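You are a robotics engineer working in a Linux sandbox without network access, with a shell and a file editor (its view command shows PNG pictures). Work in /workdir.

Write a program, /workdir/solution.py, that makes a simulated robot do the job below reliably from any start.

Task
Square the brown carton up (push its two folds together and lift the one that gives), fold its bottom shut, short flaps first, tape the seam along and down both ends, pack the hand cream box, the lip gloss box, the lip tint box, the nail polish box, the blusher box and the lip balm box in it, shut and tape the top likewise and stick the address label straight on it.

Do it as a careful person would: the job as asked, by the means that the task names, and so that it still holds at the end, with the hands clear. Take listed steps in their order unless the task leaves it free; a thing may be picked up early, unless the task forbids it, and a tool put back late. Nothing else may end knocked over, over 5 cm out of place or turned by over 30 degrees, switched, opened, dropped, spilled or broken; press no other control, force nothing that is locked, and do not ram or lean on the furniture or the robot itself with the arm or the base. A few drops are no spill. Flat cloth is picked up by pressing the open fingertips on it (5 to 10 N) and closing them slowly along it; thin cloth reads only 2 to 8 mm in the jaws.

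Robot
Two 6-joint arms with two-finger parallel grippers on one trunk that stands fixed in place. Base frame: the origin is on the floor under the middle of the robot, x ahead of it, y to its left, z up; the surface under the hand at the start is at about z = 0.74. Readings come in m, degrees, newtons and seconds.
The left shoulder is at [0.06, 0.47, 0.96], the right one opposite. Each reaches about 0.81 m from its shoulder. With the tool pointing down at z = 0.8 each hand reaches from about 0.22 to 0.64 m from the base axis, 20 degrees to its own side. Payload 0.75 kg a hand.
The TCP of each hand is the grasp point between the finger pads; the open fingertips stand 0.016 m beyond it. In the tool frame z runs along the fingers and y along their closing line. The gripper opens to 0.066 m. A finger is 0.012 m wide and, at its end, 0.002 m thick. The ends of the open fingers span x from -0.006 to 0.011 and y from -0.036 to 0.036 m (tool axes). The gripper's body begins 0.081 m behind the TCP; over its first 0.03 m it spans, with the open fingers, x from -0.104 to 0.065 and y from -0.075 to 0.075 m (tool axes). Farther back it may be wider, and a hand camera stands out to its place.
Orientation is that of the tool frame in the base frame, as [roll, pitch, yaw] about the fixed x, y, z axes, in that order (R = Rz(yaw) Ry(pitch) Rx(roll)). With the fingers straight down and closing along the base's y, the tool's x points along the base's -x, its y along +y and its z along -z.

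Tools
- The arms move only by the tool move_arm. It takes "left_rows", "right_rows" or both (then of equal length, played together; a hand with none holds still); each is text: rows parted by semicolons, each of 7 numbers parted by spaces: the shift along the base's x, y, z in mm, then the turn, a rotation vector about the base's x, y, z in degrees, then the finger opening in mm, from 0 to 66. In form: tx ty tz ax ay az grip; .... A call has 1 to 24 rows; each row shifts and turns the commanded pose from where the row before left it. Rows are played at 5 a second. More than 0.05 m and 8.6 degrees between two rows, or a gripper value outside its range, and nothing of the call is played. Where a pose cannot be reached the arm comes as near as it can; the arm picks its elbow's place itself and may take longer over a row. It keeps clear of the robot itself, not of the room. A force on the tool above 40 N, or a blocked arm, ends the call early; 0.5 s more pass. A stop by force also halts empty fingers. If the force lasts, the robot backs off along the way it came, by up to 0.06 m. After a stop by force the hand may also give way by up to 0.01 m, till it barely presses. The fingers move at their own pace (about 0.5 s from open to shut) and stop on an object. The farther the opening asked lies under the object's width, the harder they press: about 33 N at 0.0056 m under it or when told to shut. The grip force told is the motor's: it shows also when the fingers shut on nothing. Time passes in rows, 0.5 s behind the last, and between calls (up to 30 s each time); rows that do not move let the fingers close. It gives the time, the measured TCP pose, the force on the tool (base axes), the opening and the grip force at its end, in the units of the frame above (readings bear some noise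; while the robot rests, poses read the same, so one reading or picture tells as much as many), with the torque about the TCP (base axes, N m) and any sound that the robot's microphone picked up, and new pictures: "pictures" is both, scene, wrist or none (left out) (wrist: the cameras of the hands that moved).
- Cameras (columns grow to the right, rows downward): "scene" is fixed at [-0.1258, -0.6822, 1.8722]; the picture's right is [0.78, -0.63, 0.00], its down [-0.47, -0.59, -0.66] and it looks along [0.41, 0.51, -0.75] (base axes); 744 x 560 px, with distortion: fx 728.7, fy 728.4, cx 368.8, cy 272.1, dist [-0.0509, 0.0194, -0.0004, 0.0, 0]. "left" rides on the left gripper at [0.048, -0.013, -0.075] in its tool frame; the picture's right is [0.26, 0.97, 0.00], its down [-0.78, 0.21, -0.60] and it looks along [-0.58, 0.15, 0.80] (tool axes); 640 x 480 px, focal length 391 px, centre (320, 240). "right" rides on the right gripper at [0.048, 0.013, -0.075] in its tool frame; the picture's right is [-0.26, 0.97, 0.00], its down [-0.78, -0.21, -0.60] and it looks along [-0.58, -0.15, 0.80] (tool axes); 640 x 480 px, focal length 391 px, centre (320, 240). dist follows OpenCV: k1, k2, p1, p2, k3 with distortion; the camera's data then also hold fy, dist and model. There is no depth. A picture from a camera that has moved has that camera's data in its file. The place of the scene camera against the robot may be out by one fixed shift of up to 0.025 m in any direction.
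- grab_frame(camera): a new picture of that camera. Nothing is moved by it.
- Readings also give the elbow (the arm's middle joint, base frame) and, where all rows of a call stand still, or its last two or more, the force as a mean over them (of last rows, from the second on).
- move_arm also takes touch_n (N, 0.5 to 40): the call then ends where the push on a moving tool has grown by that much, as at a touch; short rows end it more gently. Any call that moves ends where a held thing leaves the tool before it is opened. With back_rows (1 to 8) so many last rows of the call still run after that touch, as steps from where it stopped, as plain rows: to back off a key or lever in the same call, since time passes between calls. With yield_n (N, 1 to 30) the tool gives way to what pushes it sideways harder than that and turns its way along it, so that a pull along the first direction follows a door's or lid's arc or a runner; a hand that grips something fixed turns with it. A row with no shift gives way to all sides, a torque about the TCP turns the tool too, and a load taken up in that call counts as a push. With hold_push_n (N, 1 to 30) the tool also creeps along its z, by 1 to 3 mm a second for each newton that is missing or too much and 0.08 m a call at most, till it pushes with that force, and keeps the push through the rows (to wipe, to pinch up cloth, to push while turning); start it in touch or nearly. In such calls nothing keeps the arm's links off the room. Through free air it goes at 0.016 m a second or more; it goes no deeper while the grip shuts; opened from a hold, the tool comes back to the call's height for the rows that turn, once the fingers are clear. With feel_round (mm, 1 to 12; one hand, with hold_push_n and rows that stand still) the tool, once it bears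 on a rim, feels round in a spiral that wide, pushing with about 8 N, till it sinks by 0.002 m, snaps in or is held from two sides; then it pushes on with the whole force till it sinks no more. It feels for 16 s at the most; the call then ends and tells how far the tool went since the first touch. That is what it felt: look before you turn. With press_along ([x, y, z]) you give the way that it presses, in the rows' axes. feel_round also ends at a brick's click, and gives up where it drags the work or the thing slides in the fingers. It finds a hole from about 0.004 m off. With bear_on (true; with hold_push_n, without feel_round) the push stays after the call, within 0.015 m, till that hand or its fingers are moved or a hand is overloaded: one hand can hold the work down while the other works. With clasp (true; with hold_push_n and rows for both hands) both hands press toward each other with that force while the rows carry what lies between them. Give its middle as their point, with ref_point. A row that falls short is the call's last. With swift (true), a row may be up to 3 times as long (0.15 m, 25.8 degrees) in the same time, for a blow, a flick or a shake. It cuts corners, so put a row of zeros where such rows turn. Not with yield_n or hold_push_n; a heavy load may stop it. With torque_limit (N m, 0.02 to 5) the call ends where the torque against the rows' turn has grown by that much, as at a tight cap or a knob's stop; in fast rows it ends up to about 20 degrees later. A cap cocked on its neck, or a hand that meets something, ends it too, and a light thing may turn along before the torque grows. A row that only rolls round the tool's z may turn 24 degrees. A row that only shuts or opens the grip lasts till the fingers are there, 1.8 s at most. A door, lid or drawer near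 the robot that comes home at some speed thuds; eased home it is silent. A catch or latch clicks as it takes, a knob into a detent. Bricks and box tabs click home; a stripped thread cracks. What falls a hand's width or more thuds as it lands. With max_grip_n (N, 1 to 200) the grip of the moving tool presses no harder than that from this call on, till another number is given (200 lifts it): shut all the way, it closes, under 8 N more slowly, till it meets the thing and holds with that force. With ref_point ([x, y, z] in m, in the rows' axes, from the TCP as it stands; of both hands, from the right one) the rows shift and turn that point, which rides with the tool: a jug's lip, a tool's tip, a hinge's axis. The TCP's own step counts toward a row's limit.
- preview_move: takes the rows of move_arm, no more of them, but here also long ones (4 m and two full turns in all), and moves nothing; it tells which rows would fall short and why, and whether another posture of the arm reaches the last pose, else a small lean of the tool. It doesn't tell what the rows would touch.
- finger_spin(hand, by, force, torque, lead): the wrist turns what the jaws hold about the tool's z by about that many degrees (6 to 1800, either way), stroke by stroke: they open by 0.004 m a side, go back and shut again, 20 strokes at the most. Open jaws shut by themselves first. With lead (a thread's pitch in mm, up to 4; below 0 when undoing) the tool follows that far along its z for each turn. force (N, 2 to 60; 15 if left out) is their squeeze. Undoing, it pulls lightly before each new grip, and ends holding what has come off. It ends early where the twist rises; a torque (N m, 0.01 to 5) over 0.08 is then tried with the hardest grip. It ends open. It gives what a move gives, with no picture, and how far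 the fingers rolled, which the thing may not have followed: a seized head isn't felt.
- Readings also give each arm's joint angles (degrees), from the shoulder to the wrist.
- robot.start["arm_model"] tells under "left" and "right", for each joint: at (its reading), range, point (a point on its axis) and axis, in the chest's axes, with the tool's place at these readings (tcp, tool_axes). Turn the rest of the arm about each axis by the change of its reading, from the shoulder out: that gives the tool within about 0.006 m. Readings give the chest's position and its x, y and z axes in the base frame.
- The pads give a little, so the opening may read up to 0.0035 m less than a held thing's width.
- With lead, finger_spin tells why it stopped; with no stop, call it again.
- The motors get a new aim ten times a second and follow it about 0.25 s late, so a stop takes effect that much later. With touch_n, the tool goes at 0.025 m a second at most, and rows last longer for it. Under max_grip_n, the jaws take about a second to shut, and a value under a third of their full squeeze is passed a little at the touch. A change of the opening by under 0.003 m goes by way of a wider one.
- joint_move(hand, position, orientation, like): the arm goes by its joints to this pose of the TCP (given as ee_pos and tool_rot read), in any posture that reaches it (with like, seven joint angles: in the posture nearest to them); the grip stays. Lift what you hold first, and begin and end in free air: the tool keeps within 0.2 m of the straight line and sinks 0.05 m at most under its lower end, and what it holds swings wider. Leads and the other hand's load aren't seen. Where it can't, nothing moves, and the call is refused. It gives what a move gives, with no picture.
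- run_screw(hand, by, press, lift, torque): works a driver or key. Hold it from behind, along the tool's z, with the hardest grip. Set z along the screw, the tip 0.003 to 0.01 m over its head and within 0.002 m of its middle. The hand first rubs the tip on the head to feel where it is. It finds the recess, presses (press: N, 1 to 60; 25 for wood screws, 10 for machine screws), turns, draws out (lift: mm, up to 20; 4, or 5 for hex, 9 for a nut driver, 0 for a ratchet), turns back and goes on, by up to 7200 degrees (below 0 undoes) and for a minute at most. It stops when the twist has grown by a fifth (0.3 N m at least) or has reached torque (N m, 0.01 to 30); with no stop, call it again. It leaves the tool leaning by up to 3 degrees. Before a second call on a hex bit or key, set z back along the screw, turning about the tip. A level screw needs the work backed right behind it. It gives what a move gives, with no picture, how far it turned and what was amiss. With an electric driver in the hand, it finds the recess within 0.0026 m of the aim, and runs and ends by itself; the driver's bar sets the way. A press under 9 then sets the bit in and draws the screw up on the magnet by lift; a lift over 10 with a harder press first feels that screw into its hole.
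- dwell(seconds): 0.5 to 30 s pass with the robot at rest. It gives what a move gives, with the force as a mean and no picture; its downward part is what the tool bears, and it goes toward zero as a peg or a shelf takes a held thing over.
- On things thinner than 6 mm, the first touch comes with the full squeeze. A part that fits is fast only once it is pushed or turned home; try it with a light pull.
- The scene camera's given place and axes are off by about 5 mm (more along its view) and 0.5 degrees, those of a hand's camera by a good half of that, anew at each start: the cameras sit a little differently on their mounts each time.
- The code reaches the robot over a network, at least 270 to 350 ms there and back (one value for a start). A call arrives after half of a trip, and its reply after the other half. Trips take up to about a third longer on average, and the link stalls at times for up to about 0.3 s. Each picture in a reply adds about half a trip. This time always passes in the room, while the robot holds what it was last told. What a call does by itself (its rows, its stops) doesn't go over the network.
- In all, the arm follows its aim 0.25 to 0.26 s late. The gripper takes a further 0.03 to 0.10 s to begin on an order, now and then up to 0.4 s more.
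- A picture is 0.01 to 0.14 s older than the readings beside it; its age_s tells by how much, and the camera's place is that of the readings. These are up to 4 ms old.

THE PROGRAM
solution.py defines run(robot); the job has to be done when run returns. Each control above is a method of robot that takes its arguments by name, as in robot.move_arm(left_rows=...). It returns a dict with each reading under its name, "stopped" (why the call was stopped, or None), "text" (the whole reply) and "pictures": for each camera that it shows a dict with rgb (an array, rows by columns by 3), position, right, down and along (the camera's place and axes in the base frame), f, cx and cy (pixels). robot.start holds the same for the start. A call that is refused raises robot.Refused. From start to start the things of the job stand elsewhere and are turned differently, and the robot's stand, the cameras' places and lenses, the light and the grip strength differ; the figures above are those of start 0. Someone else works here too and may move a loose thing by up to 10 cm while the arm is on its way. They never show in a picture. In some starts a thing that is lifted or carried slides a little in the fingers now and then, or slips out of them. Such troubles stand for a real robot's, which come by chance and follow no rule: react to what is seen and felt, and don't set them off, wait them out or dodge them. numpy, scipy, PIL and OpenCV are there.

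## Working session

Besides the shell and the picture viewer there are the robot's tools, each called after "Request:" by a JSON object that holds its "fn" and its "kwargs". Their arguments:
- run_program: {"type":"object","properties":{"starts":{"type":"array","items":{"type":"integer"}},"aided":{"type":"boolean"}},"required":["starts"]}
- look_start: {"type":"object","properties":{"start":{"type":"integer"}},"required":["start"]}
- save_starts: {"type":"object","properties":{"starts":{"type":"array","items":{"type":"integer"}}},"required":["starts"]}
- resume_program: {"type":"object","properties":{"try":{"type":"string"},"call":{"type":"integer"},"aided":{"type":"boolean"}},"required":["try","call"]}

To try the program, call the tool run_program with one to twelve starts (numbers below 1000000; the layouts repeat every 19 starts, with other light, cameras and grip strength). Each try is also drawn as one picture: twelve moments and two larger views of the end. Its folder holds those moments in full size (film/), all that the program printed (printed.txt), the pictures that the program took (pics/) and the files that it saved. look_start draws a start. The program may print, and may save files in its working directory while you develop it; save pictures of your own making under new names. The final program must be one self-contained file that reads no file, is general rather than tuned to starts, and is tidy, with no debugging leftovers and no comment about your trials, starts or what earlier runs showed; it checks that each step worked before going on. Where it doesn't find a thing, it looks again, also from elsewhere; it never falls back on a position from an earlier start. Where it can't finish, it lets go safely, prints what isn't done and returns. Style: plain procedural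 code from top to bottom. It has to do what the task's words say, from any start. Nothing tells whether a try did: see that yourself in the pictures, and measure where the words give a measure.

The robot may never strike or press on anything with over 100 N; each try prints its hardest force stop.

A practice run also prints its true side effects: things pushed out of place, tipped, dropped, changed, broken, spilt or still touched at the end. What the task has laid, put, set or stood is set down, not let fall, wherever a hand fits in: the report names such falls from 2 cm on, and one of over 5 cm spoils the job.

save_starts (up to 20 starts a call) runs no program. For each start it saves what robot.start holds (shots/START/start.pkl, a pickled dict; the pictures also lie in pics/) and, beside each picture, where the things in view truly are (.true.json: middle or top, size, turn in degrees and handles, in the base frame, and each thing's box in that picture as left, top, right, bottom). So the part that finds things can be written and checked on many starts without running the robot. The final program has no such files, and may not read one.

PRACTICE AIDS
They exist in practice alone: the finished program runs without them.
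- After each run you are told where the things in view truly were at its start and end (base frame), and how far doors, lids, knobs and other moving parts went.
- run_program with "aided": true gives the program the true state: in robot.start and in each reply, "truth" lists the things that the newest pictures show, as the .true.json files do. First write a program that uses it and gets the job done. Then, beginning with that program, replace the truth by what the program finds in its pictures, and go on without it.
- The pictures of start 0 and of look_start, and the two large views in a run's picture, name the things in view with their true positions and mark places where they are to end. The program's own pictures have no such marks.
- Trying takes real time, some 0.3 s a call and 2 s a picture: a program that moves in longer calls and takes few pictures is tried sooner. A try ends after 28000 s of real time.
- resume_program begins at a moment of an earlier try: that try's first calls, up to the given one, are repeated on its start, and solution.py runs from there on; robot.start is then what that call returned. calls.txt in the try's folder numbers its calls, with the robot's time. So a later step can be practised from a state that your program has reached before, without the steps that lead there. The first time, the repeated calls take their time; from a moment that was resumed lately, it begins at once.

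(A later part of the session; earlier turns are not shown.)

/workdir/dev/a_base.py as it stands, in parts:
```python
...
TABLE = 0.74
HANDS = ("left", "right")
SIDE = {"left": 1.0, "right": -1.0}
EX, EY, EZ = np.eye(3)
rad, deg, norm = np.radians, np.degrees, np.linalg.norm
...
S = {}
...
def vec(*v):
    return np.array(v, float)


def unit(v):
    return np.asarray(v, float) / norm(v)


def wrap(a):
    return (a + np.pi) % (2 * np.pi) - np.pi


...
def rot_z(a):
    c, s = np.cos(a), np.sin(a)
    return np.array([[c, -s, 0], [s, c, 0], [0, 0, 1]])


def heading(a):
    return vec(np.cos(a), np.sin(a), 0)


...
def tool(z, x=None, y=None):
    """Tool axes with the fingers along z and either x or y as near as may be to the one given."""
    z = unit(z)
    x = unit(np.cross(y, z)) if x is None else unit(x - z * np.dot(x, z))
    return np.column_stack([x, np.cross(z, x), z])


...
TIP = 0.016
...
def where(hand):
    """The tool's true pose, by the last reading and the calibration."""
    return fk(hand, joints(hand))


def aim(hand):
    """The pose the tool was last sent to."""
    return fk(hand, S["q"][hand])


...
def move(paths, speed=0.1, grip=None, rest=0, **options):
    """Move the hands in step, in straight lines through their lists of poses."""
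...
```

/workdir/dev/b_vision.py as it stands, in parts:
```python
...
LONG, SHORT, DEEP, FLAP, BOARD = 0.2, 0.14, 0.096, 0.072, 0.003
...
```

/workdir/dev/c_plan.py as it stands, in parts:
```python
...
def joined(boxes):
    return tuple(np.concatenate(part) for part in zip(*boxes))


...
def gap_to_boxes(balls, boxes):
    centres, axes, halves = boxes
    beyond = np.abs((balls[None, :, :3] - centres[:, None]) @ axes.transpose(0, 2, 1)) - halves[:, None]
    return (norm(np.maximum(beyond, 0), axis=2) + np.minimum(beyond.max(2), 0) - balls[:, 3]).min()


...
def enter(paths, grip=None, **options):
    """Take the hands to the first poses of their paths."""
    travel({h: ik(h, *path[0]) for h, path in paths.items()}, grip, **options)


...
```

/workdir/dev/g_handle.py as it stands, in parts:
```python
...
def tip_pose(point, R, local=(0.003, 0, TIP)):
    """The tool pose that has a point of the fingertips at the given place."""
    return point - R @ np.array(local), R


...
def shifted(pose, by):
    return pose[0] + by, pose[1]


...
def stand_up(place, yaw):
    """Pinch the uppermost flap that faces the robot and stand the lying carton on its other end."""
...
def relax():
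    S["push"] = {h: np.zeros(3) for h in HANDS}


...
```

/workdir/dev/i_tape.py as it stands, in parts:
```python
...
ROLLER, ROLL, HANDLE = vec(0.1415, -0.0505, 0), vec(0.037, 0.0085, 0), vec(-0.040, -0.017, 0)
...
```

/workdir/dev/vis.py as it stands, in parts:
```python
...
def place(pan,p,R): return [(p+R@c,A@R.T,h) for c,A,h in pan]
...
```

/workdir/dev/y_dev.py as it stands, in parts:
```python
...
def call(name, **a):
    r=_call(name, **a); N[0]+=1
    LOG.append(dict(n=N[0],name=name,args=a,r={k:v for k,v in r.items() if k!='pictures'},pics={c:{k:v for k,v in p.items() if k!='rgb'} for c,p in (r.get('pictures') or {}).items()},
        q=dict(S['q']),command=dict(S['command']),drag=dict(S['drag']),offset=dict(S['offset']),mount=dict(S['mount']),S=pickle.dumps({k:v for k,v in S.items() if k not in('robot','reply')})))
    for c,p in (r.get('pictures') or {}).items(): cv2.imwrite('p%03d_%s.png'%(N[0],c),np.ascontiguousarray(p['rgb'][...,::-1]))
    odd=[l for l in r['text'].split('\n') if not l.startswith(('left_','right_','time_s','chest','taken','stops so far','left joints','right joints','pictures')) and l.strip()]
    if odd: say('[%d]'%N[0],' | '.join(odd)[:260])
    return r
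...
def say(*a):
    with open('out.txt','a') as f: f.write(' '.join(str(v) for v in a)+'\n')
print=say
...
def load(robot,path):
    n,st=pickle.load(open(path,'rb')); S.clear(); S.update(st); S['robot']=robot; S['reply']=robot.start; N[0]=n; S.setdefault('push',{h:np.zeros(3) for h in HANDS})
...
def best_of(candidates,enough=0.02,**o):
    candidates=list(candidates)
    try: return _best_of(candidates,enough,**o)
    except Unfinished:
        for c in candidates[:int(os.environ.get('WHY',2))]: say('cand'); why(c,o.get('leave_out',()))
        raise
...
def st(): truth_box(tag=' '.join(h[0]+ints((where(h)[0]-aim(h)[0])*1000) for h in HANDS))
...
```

View /tmp/m.png

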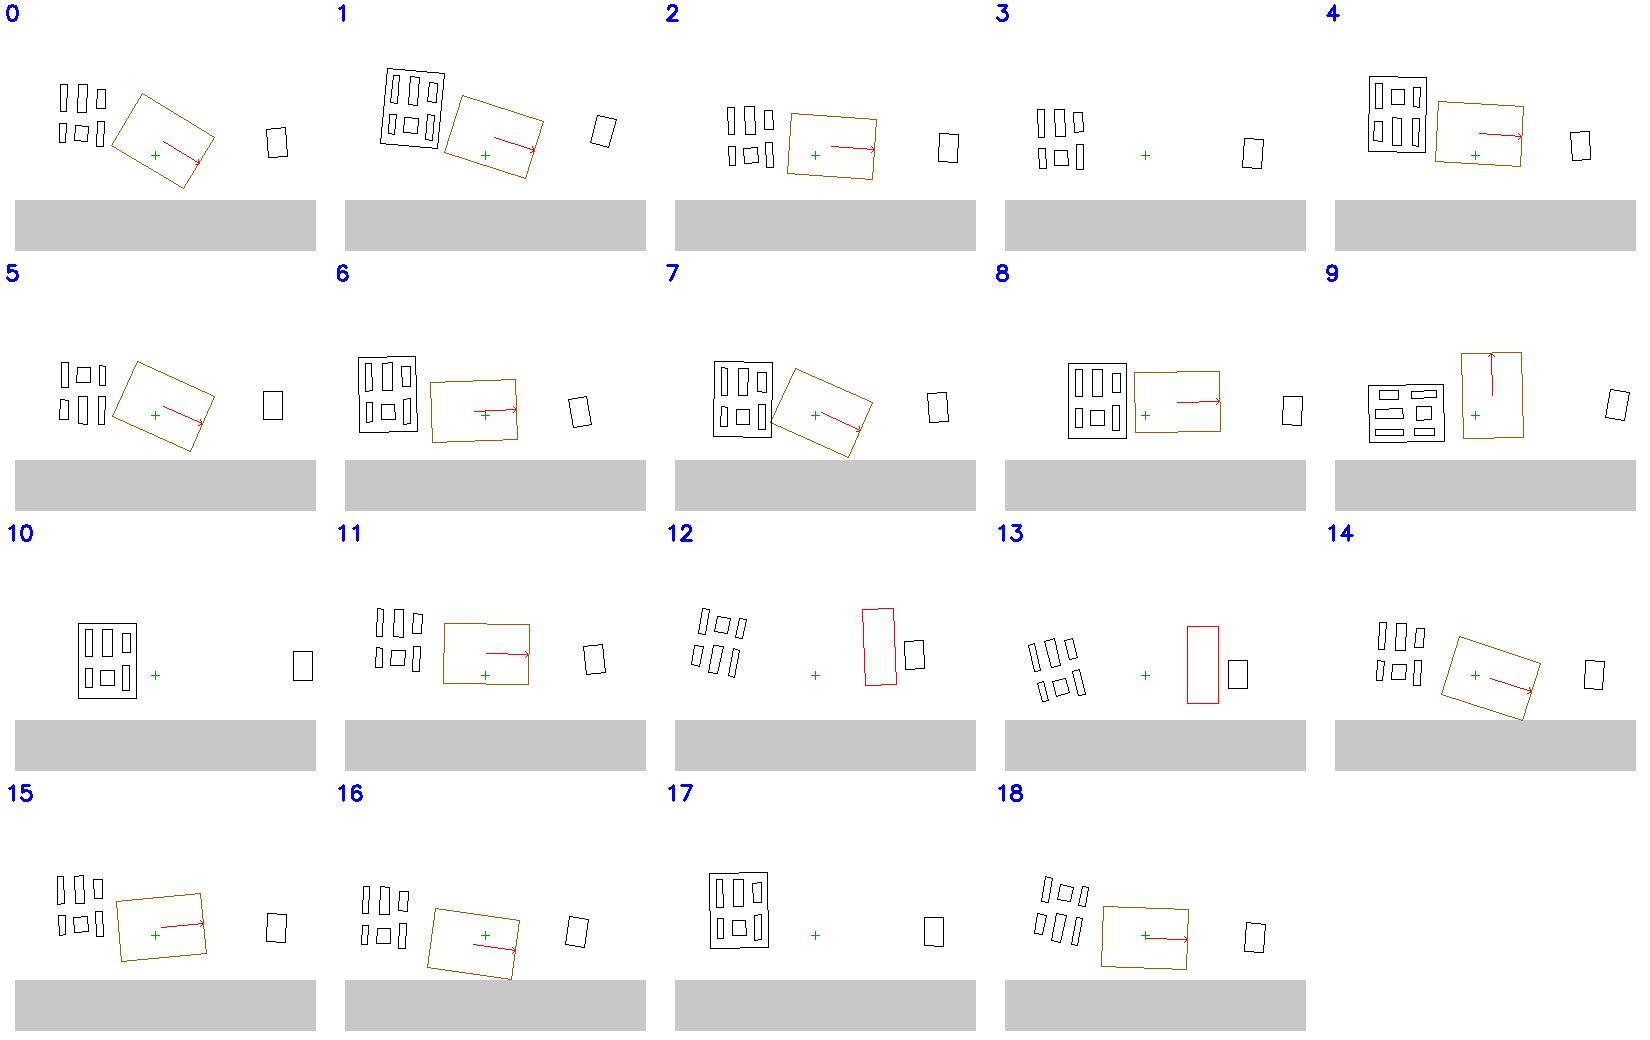

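```bash
cd /workdir/runs; for r in 014 016 023; do echo == $r; cat ${r}_*/out.txt | sed -e 's/ F \[.*//' -e 's/ t [0-9.]* p/ p/' | cut -c1-130 | awk '/ T /{print substr($0,1,125); next}{print}' | head -60; done; cat ../dev/things11.json | cut -c1-1500
```

```text
== 014
resumed /workdir/runs/007_start11/ck_cal.pkl
 #19 l p [0.476 0.244 0.757] err [0.8 1.3 1.4] [-0.2  0.  -0.3]
 #19 r p [ 0.469 -0.13   0.756] err [0.5 2.  2.1] [ 0.2 -0.2  0.5]
   T  #19 lw=2 batf=0 baw=178 fbof=0 ftf=0 lbof=0 ltf=0
 #20 r p [ 0.47  -0.132  0.762] err [ 1.4 -0.3  1.1] [ 0.  -0.5  0. ]
CKPT ready call 20 t 65.1
 #21 l p [0.478 0.243 0.756] err [1.9 2.3 1.3] [ 0.1 -0.3  0.2]
 #21 r p [ 0.47  -0.128  0.761] err [ 0.8 -2.6 -0.2] [-0.1 -0.3  0. ]
   T  #21 lw=2 babof=0 batf=0 baw=178 ftf=0 lbof=0 ltf=0
 #22 l p [0.478 0.242 0.756] err [2.2 2.1 1.4] [-0.1 -0.4  0.1]
 #22 r p [ 0.47  -0.128  0.761] err [ 1.6 -2.8 -0.1] [-0.2 -0.2 -0. ]
   T  #22 lw=2 babof=0 batf=0 baw=178 ftf=0 lbof=0 ltf=0
 #23 l p [0.478 0.242 0.756] err [2.1 1.9 1.4] [-0.2 -0.5 -0.2]
 #23 r p [ 0.468 -0.128  0.766] err [-0.6 -3.7 -6.3] [-0.6  0.7 -0. ]
   T  #23 lw=2 babof=0 batf=0 baw=178 ftf=0 lbof=0 ltf=0
 #24 l p [0.478 0.242 0.756] err [2.2 2.  1.3] [-0.2 -0.4 -0. ]
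 #24 r p [ 0.47  -0.129  0.768] err [ 0.7 -3.8 -4.3] [-0.6  0.2  0.1]
   T  #24 lw=4 babof=0 batf=0 baw=176 ftf=0 lbof=0 ltf=0
 #25 l p [0.478 0.242 0.756] err [2.2 2.1 1.3] [-0.2 -0.3  0.1]
 #25 r p [ 0.471 -0.128  0.768] err [ 1.7 -3.4 -4.1] [-0.4 -0.1  0.1]
   T  #25 lw=5 babof=0 batf=0 baw=175 ftf=0 lbof=0 ltf=0
 #26 l p [0.478 0.242 0.756] err [2.3 2.  1.3] [-0.2 -0.3  0.1]
 #26 r p [ 0.471 -0.127  0.785] err [ 1.5 -5.9 -6.5] [-0.5  0.2  0. ]
   T  #26 lw=5 babof=0 batf=0 baw=175 ftf=0 lbof=0 ltf=0
 #27 l p [0.478 0.242 0.756] err [2.3 2.  1.3] [-0.2 -0.3  0.2]
 #27 r p [ 0.475 -0.124  0.808] err [  6.3 -11.3  -5.9] [-0.6  0.  -0. ]
   T  #27 lw=5 batf=0 baw=175 fbof=0 ftf=0 lbof=0 ltf=0
 #28 l p [0.479 0.244 0.756] err [2.9 3.3 1.3] [-0.2 -0.3  0.4]
 #28 r p [ 0.479 -0.117  0.829] err [  9.6 -16.2  -6.1] [-1.  -0.2 -0.1]
   T  #28 lw=14 batf=0 baw=166 fbof=0 ftf=0 lbof=0 ltf=0
 #29 l p [0.479 0.244 0.756] err [2.9 3.2 1.4] [-0.2 -0.4  0.2]
 #29 r p [ 0.473 -0.09   0.852] err [ 3.7 -3.5 -0.3] [-0.1 -0.4 -0.2]
   T  #29 lw=45 babof=0 batf=0 baw=135 fbof=0 ftf=0 lbof=0 ltf=0
 #30 l p [0.479 0.244 0.757] err [2.9 3.2 1.5] [-0.2 -0.5  0. ]
 #30 r p [ 0.473 -0.073  0.866] err [ 2.8 -4.  -0.4] [-0.2 -0.3 -0.3]
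   T  #30 lw=55 babof=0 batf=0 baw=125 fbof=0 ftf=0 lbof=0 ltf=0
 #31 l p [0.477 0.241 0.756] err [1.8 1.  1.3] [-0.2 -0.3  0.2]
 #31 r p [ 0.47  -0.046  0.882] err [-0.7  2.7  5.2] [ 0.2 -0.5  0.4]
   T  #31 lw=69 babof=0 batf=0 baw=111 fbof=0 ftf=0 lbof=0 ltf=0
CKPT half call 34 t 82.0
   T right off #35 lw=26 baw=154 fbof=0 lbof=0 ltf=0 rbof=-0 rtf=0 rw=26
   T later #36 lw=26 baw=154 fbof=0 lbof=0 ltf=0 rbof=-0 rtf=0 rw=26
CKPT end call 36 t 89.6
== 016
 #38 r p [0.471 0.005 0.891] err [-2.2  2.9  2.6] [ 0.  -1.1  1.3]
   T  #38 carton [0.468, 0.12, 0.742] yaw -91.0 tilt 0 babof=0 batf=0 baw=90 ltf=0 lw=90 rbof=-0 rtf=0 rw=90
[ -54.   -1.  157.  136.   60. -163.]
Traceback (most recent call last):
  File "solution.py", line 744, in run
    main()
    ~~~~^^
  File "solution.py", line 770, in main
    move({'left':[F(-0.135,-0.105)]},0.08,pictures='both'); sh('left'); tr()
    ~~~~^^^^^^^^^^^^^^^^^^^^^^^^^^^^^^^^^^^^^^^^^^^^^^^^^^
  File "solution.py", line 244, in move
    raise Unfinished("the %s hand cannot reach %s" % (h, np.round(last[h][0], 2)))
<run_path>.Unfinished: the left hand cannot reach [0.36 0.27 0.82]

CKPT end call 39 t 97.8
== 023
 #41 l p [0.472 0.091 0.903] err [-0.4  2.5  1.9] [ 0.2 -0.1  0. ]
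   T  #41 carton [0.468, 0.12, 0.742] yaw -91.0 tilt 0 babof=0 batf=0 baw=89 lbof=0 ltf=0 lw=91 rbof=-0 rtf=0 rw=91
 #42 l p [0.472 0.089 0.903] err [-0.9  0.5  2.1] [-0.2 -0.3  0. ]
   T  #42 carton [0.468, 0.12, 0.742] yaw -91.0 tilt 0 babof=0 batf=0 baw=90 lbof=0 ltf=0 lw=90 rbof=-0 rtf=0 rw=90
 #43 l p [0.472 0.111 0.902] err [-0.8 -1.4  2.6] [ 0.1 -0.  -0.2]
   T  #43 carton [0.468, 0.12, 0.742] yaw -91.0 tilt 0 babof=0 batf=0 baw=81 lbof=0 ltf=0 lw=99 rbof=-0 rtf=0 rw=99
 #44 l p [0.473 0.137 0.896] err [0.1 0.7 2.8] [ 0.1  0.2 -0.2]
   T  #44 carton [0.468, 0.12, 0.742] yaw -91.0 tilt 0 babof=0 batf=0 baw=70 lbof=0 ltf=0 lw=110 rbof=-0 rtf=0 rw=110
 #45 l p [0.476 0.165 0.88 ] err [ 3.2  6.7 -2.9] [0.7 0.3 0.5]
   T  #45 carton [0.471, 0.117, 0.742] yaw -91.0 tilt 0 babof=0 batf=0 baw=56 lbof=0 ltf=0 lw=124 rbof=-0 rtf=0 rw=124
 #46 l p [0.476 0.183 0.863] err [ 2.2  4.8 -5.6] [0.7 0.3 0.3]
   T  #46 carton [0.472, 0.115, 0.742] yaw -91.0 tilt 0 babof=0 batf=0 baw=45 lbof=0 ltf=0 lw=135 rbof=-0 rtf=0 rw=135
 #47 l p [0.475 0.186 0.863] err [ 1.  -9.9 11.5] [-1.4 -1.   0.7]
   T  #47 carton [0.472, 0.116, 0.742] yaw -91.0 tilt 0 babof=0 batf=0 baw=45 lbof=0 ltf=0 lw=135 rbof=-0 rtf=0 rw=135
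[48] stopped in row 4 (left hand): the force on the tool passed its limit at 43 N (the readings are from after the stop); the comm
 #48 l p [0.475 0.186 0.863] err [0. 0. 0.] [0. 0. 0.]
   T  #48 carton [0.471, 0.116, 0.742] yaw -91.0 tilt 0 babof=0 batf=0 baw=45 lbof=0 ltf=0 lw=135 rbof=-0 rtf=0 rw=135
[49] stopped in row 7 (left hand): the force on the tool passed its limit at 48 N (the readings are from after the stop); the comm
 #49 l p [0.475 0.187 0.864] err [0. 0. 0.] [0. 0. 0.]
   T  #49 carton [0.472, 0.116, 0.742] yaw -91.0 tilt 0 babof=0 batf=0 baw=45 fbof=0 lbof=0 ltf=0 lw=135 rbof=-0 rw=135
   T off #52 carton [0.472, 0.12, 0.742] yaw -93.0 tilt 0 babof=0 batf=0 baw=88 fbof=0 ftf=0 lbof=0 rbof=-0 rtf=0 rw=92
   T later #54 carton [0.472, 0.12, 0.742] yaw -93.0 tilt 0 babof=0 batf=0 baw=88 fbof=0 ftf=0 lbof=0 rbof=-0 rtf=0 rw=92
CKPT end call 54 t 130.4
[{"name": "hand cream box", "centre": [0.587, 0.385, 0.762], "size": [0.038, 0.11, 0.034], "yaw": -92.0, "tilt": 0, "foot_top_z": [0.745, 0.779]}, {"name": "lip gloss box", "centre": [0.589, 0.46, 0.758], "size": [0.026, 0.11, 0.026], "yaw": -92.0, "tilt": 0, "foot_top_z": [0.745, 0.771]}, {"name": "lip tint box", "centre": [0.445, 0.313, 0.759], "size": [0.028, 0.1, 0.028], "yaw": -92.0, "tilt": 0, "foot_top_z": [0.745, 0.773]}, {"name": "nail polish box", "centre": [0.585, 0.31, 0.762], "size": [0.034, 0.078, 0.034], "yaw": -92.0, "tilt": 0, "foot_top_z": [0.745, 0.779]}, {"name": "blusher box", "centre": [0.447, 0.388, 0.757], "size": [0.054, 0.06, 0.024], "yaw": -92.0, "tilt": 0, "foot_top_z": [0.745, 0.769]}, {"name": "lip balm box", "centre": [0.449, 0.463, 0.758], "size": [0.026, 0.078, 0.026], "yaw": -92.0, "tilt": 0, "foot_top_z": [0.745, 0.771]}, {"name": "address label", "centre": [0.441, -0.398, 0.82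], "size": [0.076, 0.114, 0.0], "yaw": -84.0, "tilt": 0, "foot_top_z": [0.819, 0.821]}, {"name": "red tape gun", "centre": [0.462, -0.255, 0.774], "size": [0.307, 0.125, 0.058], "yaw": 6.0, "tilt": 0, "foot_top_z": [0.745, 0.803], "handles": [[0.371, -0.282, 0.774]]}, {"name": "label feeder", "centre": [0.466, -0.396, 0.782], "size": [0.12, 0.118, 0.075], "yaw": -84.0, "tilt": 0, "foot_top_z": [0.745, 0.82]}, {"name": "white tool tray", "centre": [0.478, -0.324, 0.746], "size": [0.28, 0.36, 0.013], "yaw": -84.0, "tilt": 0, "foot_top_z": [0.74, 0.753]}, {"name": "white 
```

```bash
cd /workdir/dev
cat > h_square.py <<'E'


# ---------------------------------------------------------------- squaring the carton

def room_for(points, radius=0.0):
    """How far points on the table are from the trays, the card and the robot's stand."""
    balls = np.column_stack([points[:, :2], np.full(len(points), TABLE + 0.006), np.full(len(points), radius)])
    flat = [(c * (1, 1, 0) + (TABLE + 0.006) * EZ, a, h + EZ) for c, a, h in S["things"].values()]
    return min(gap_to_boxes(balls, joined(flat)), points[:, 0].min() - 0.2)


def rim(middle, yaw, half):
    """Points round a rectangle on the table."""
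    grid = [(a, b) for a in np.linspace(-1, 1, 7) for b in np.linspace(-1, 1, 7) if max(abs(a), abs(b)) == 1]
    return middle[:2] + (np.array(grid) * half) @ rot_z(yaw)[:2, :2].T


def flat_middle(place):
    return vec(*place[:2], TABLE) + 0.07 * heading(place[2])


def flat_room(middle, yaw):
    """The room that the flat carton and the fingers at its folds have."""
    folds = [rim(middle + s * heading(yaw), yaw, (0.001, 0.04)) for s in (-0.205, 0.2)]
    roll = norm((middle + 0.17 * heading(yaw) - S["gun"][0] - S["gun"][1] @ ROLL)[:2]) - 0.125
    return min(room_for(rim(middle, yaw, (0.17, 0.12))), room_for(np.vstack(folds)), roll, 0.015)


def drag_flat(middle, yaw):
    """Press on the flat carton with both hands and slide it to a place."""
    start, angle = flat_middle(S["flat"]), wrap(yaw - S["flat"][2])
    count = 1 + int(abs(angle) / rad(18))
    candidates = []
    for first in rad(90) - angle / 2 + rad([0, -12, 12]):
        reach = 0.135 if abs(np.cos(first - S["flat"][2])) > 0.7 else 0.095
        candidates.append({})
        for h in HANDS:
            R = tool(-EZ - 0.3 * SIDE[h] * EY, x=-SIDE[h] * EY)
            way = [tip_pose(start + t * (middle - start) + SIDE[h] * reach * heading(first + t * angle) + 0.007 * EZ, R)
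                   for t in np.linspace(0, 1, count + 1)]
            candidates[-1][h] = [shifted(way[0], 0.04 * EZ)] + way + [shifted(way[-1], 0.06 * EZ)]
    paths = best_of(candidates, opening=0.0, leave_out=("carton",))
    enter(paths, {h: 0.0 for h in HANDS})
    for k in range(1, count + 2):
        S["push"] = {h: -4.5 * EZ + (k > 1) * 2.0 * unit(paths[h][k][0] - paths[h][k - 1][0]) for h in HANDS}
        move({h: [paths[h][k]] for h in HANDS}, 0.06, rest=1 if k in (1, count + 1) else 0); st()
    relax()
    move({h: paths[h][-1:] for h in HANDS}, 0.08)
    S["flat"] = vec(*(middle - 0.07 * heading(yaw))[:2], yaw)


def lay_flat_out():
    """Slide the flat carton to where it has room, with the fold that gives on the right."""
    places = [(vec(x, y, TABLE), rad(yaw)) for x in (0.39, 0.41, 0.43, 0.45) for y in np.arange(-0.15, 0.12, 0.005)
              for yaw in (-100, -90, -80)]
    middle, yaw = max(places, key=lambda p: flat_room(*p) - 0.03 * norm(p[0][:2] - (0.42, 0)) - 0.02 * abs(p[1] + np.pi / 2))
    for _ in range(4):
        now = flat_middle(S["flat"])
        say('flat',now,deg(S['flat'][2]),'room',flat_room(now, S["flat"][2]),'goal',middle,deg(yaw),flat_room(middle,yaw))
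        if (flat_room(now, S["flat"][2]) > flat_room(middle, yaw) - 0.01 and abs(now[0] - 0.42) < 0.04
                and norm(now - middle) < 0.05 and abs(wrap(S["flat"][2] + np.pi / 2)) < rad(14)):
            return
        drag_flat(middle, yaw)
        see_flat()


def at_fold(hand, along, up, tilt):
    """Open fingertips facing a fold, by their place along the flat carton and their height."""
    X = heading(S["flat"][2])
    R = tool(X * SIDE[hand] * np.sin(rad(tilt)) - EZ * np.cos(rad(tilt)), x=X * SIDE[hand])
    return tip_pose(vec(*S["flat"][:2], TABLE) + X * along + EZ * up, R, (0.008, 0, TIP))


def raise_fold():
    """Push the two folds together and lift the right one until the walls stand. False if it got away."""
    X = heading(S["flat"][2])
    ends = {"left": -LONG / 2, "right": LONG / 2 + SHORT}

    def off(h):
        return where(h)[0] - aim(h)[0]

    def beside(up):
        return {h: [at_fold(h, ends[h] - SIDE[h] * 0.014, up, 20)] for h in HANDS}

    enter(beside(0.05), {h: 0.066 for h in HANDS})
    move(beside(0.016), 0.06, rest=1)
    move(beside(-0.003), 0.02, rest=2); st()
    floor = {h: off(h)[2] - 0.0064 for h in HANDS}
    move({"left": beside(floor["left"] + 0.004)["left"], "right": beside(floor["right"] + 0.0095)["right"]}, 0.02, rest=1); st()
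    for angle, tilt, force in ((2.4, 20, 3), (2.4, 20, 7), (7, 20, 9), (15, 20, 7), (25, 20, 6), (35, 22, 5),
                               (45, 28, 4), (55, 34, 4), (65, 40, 4), (76, 42, 3.5)):
        S["push"] = {"left": force * X, "right": -force * X - (5 if angle > 70 else 0) * EZ}
        height = floor["right"] + BOARD + SHORT * np.sin(rad(angle))
        move({"left": [at_fold("left", ends["left"], floor["left"] + 0.003, 20 + angle / 15)],
              "right": [at_fold("right", LONG / 2 + SHORT * np.cos(rad(angle)), height, tilt)]}, 0.04, rest=2 * (angle < 10)); st()
        if off("left") @ X - off("right") @ X > 0.025:
            return False
    S["flat"][:2] += (off("left") @ X * X)[:2]
    S["floor"] = floor
    return True


def on_top_wall(angle, above=0.0):
    """Open fingertips on the upper wall of the lying carton, when its side walls stand at an angle."""
    X = heading(S["flat"][2])
    along, up = 0.03 + SHORT * np.cos(rad(angle)), 2 * BOARD + SHORT * np.sin(rad(angle)) + above
    return tip_pose(vec(*S["flat"][:2], TABLE + S["floor"]["left"]) + X * along + EZ * up, tool(0.15 * X - EZ, x=X))


def set_creases():
    """Hand the upper wall over to the left hand and bend the creases past square, so that they stay."""
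    X = heading(S["flat"][2])
    S["push"] = {"left": np.zeros(3), "right": -3.5 * X - 10 * EZ}
    move({"left": [shifted(aim("left"), -0.01 * X)], "right": [aim("right")]}, 0.02); st()
    move({"left": [at_fold("left", -0.125, 0.06, 20), at_fold("left", -0.15, 0.19, 9)]}, 0.12); st()
    S["push"]["right"] = -2.5 * X - 10 * EZ
    move({"right": [at_fold("right", LONG / 2 + SHORT * np.cos(rad(a)),
                            S["floor"]["right"] + BOARD + SHORT * np.sin(rad(a)), 45) for a in (82, 88)]}, 0.03); st()
    move({"left": [on_top_wall(90, 0.04), on_top_wall(90, 0.01)]}, 0.1)
    S["push"]["left"] = -2 * X - 10 * EZ
    move({"left": [on_top_wall(90)]}, 0.03, rest=1); st()
    S["push"]["right"] = np.zeros(3)
    move({"right": [shifted(aim("right"), 0.06 * X + 0.03 * EZ)]}, 0.08); st()
    S["push"]["left"] = -1 * X - 8 * EZ
    move({"left": [on_top_wall(a) for a in (100, 110, 120, 130, 137)]}, 0.04); st()
    call("dwell", seconds=8)
    relax()
    move({"left": [on_top_wall(a, 0.002) for a in (125, 112, 100)] + [on_top_wall(92, 0.01), on_top_wall(92, 0.05)]}, 0.05); st()
    S["box"] = dict(at=vec(*S["flat"][:2], TABLE + BOARD + SHORT / 2), R=rot_z(S["flat"][2]), shear=np.pi / 2, flaps=np.zeros(8))
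E
python3 - <<'E'
import json,numpy as np
T={t['name']:t for t in json.load(open('/workdir/dev/things11.json'))}
def rel(a,b):
    A,B=T[a],T[b]; y=np.radians(A['yaw']); d=np.array(B['centre'][:2])-A['centre'][:2]
    return np.round([d@[np.cos(y),np.sin(y)],d@[-np.sin(y),np.cos(y)]],4),B['yaw']-A['yaw']
for b in ('white tool tray','label feeder','red tape gun'): print(b,rel('address label',b))
print([n for n in T]); 
for b in T:
    if 'box' in b: print(b,rel('white goods tray',b))
A=json.load(open('/workdir/dev/all_things.json'))
for s in A:
    T=A[s]
    if 'white goods tray' in T: print(s,[tuple(rel('white goods tray',b)[0]) for b in ('hand cream box','lip balm box')],T['white goods tray']['yaw'],rel('white goods tray','hand cream box')[1])
    if 'red tape gun' in T: print(s,rel('address label','red tape gun'))
E
```

```text
white tool tray (array([-0.0697,  0.0445]), 0.0)
label feeder (array([0.0006, 0.0251]), 0.0)
red tape gun (array([-0.14  ,  0.0358]), 90.0)
['hand cream box', 'lip gloss box', 'lip tint box', 'nail polish box', 'blusher box', 'lip balm box', 'address label', 'red tape gun', 'label feeder', 'white tool tray', 'white goods tray']
hand cream box (array([-0.0014,  0.07  ]), 0.0)
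lip gloss box (array([-0.0765,  0.0694]), 0.0)
lip tint box (array([ 0.0755, -0.0694]), 0.0)
nail polish box (array([0.0736, 0.0706]), 0.0)
blusher box (array([ 0.0004, -0.07  ]), 0.0)
lip balm box (array([-0.0746, -0.0706]), 0.0)
1 [(np.float64(-0.0001), np.float64(0.0703)), (np.float64(-0.0752), np.float64(-0.0698))] -95.0 0.0
4 [(np.float64(0.0008), np.float64(0.07)), (np.float64(-0.0758), np.float64(-0.0693))] 89.0 0.0
6 [(np.float64(0.0002), np.float64(0.07)), (np.float64(-0.0742), np.float64(-0.0707))] -89.0 0.0
7 [(np.float64(-0.0002), np.float64(0.07)), (np.float64(-0.0738), np.float64(-0.0703))] -91.0 0.0
8 [(np.float64(0.0), np.float64(0.07)), (np.float64(-0.075), np.float64(-0.07))] -90.0 0.0
9 [(np.float64(0.0002), np.float64(0.07)), (np.float64(-0.0752), np.float64(-0.0697))] 1.0 0.0
10 [(np.float64(0.0), np.float64(0.07)), (np.float64(-0.075), np.float64(-0.07))] -90.0 0.0
12 (array([-0.1398,  0.0369]), 90.0)
13 (array([-0.14 ,  0.036]), 90.0)
17 [(np.float64(-0.0008), np.float64(0.07)), (np.float64(-0.0752), np.float64(-0.0707))] -89.0 0.0
```

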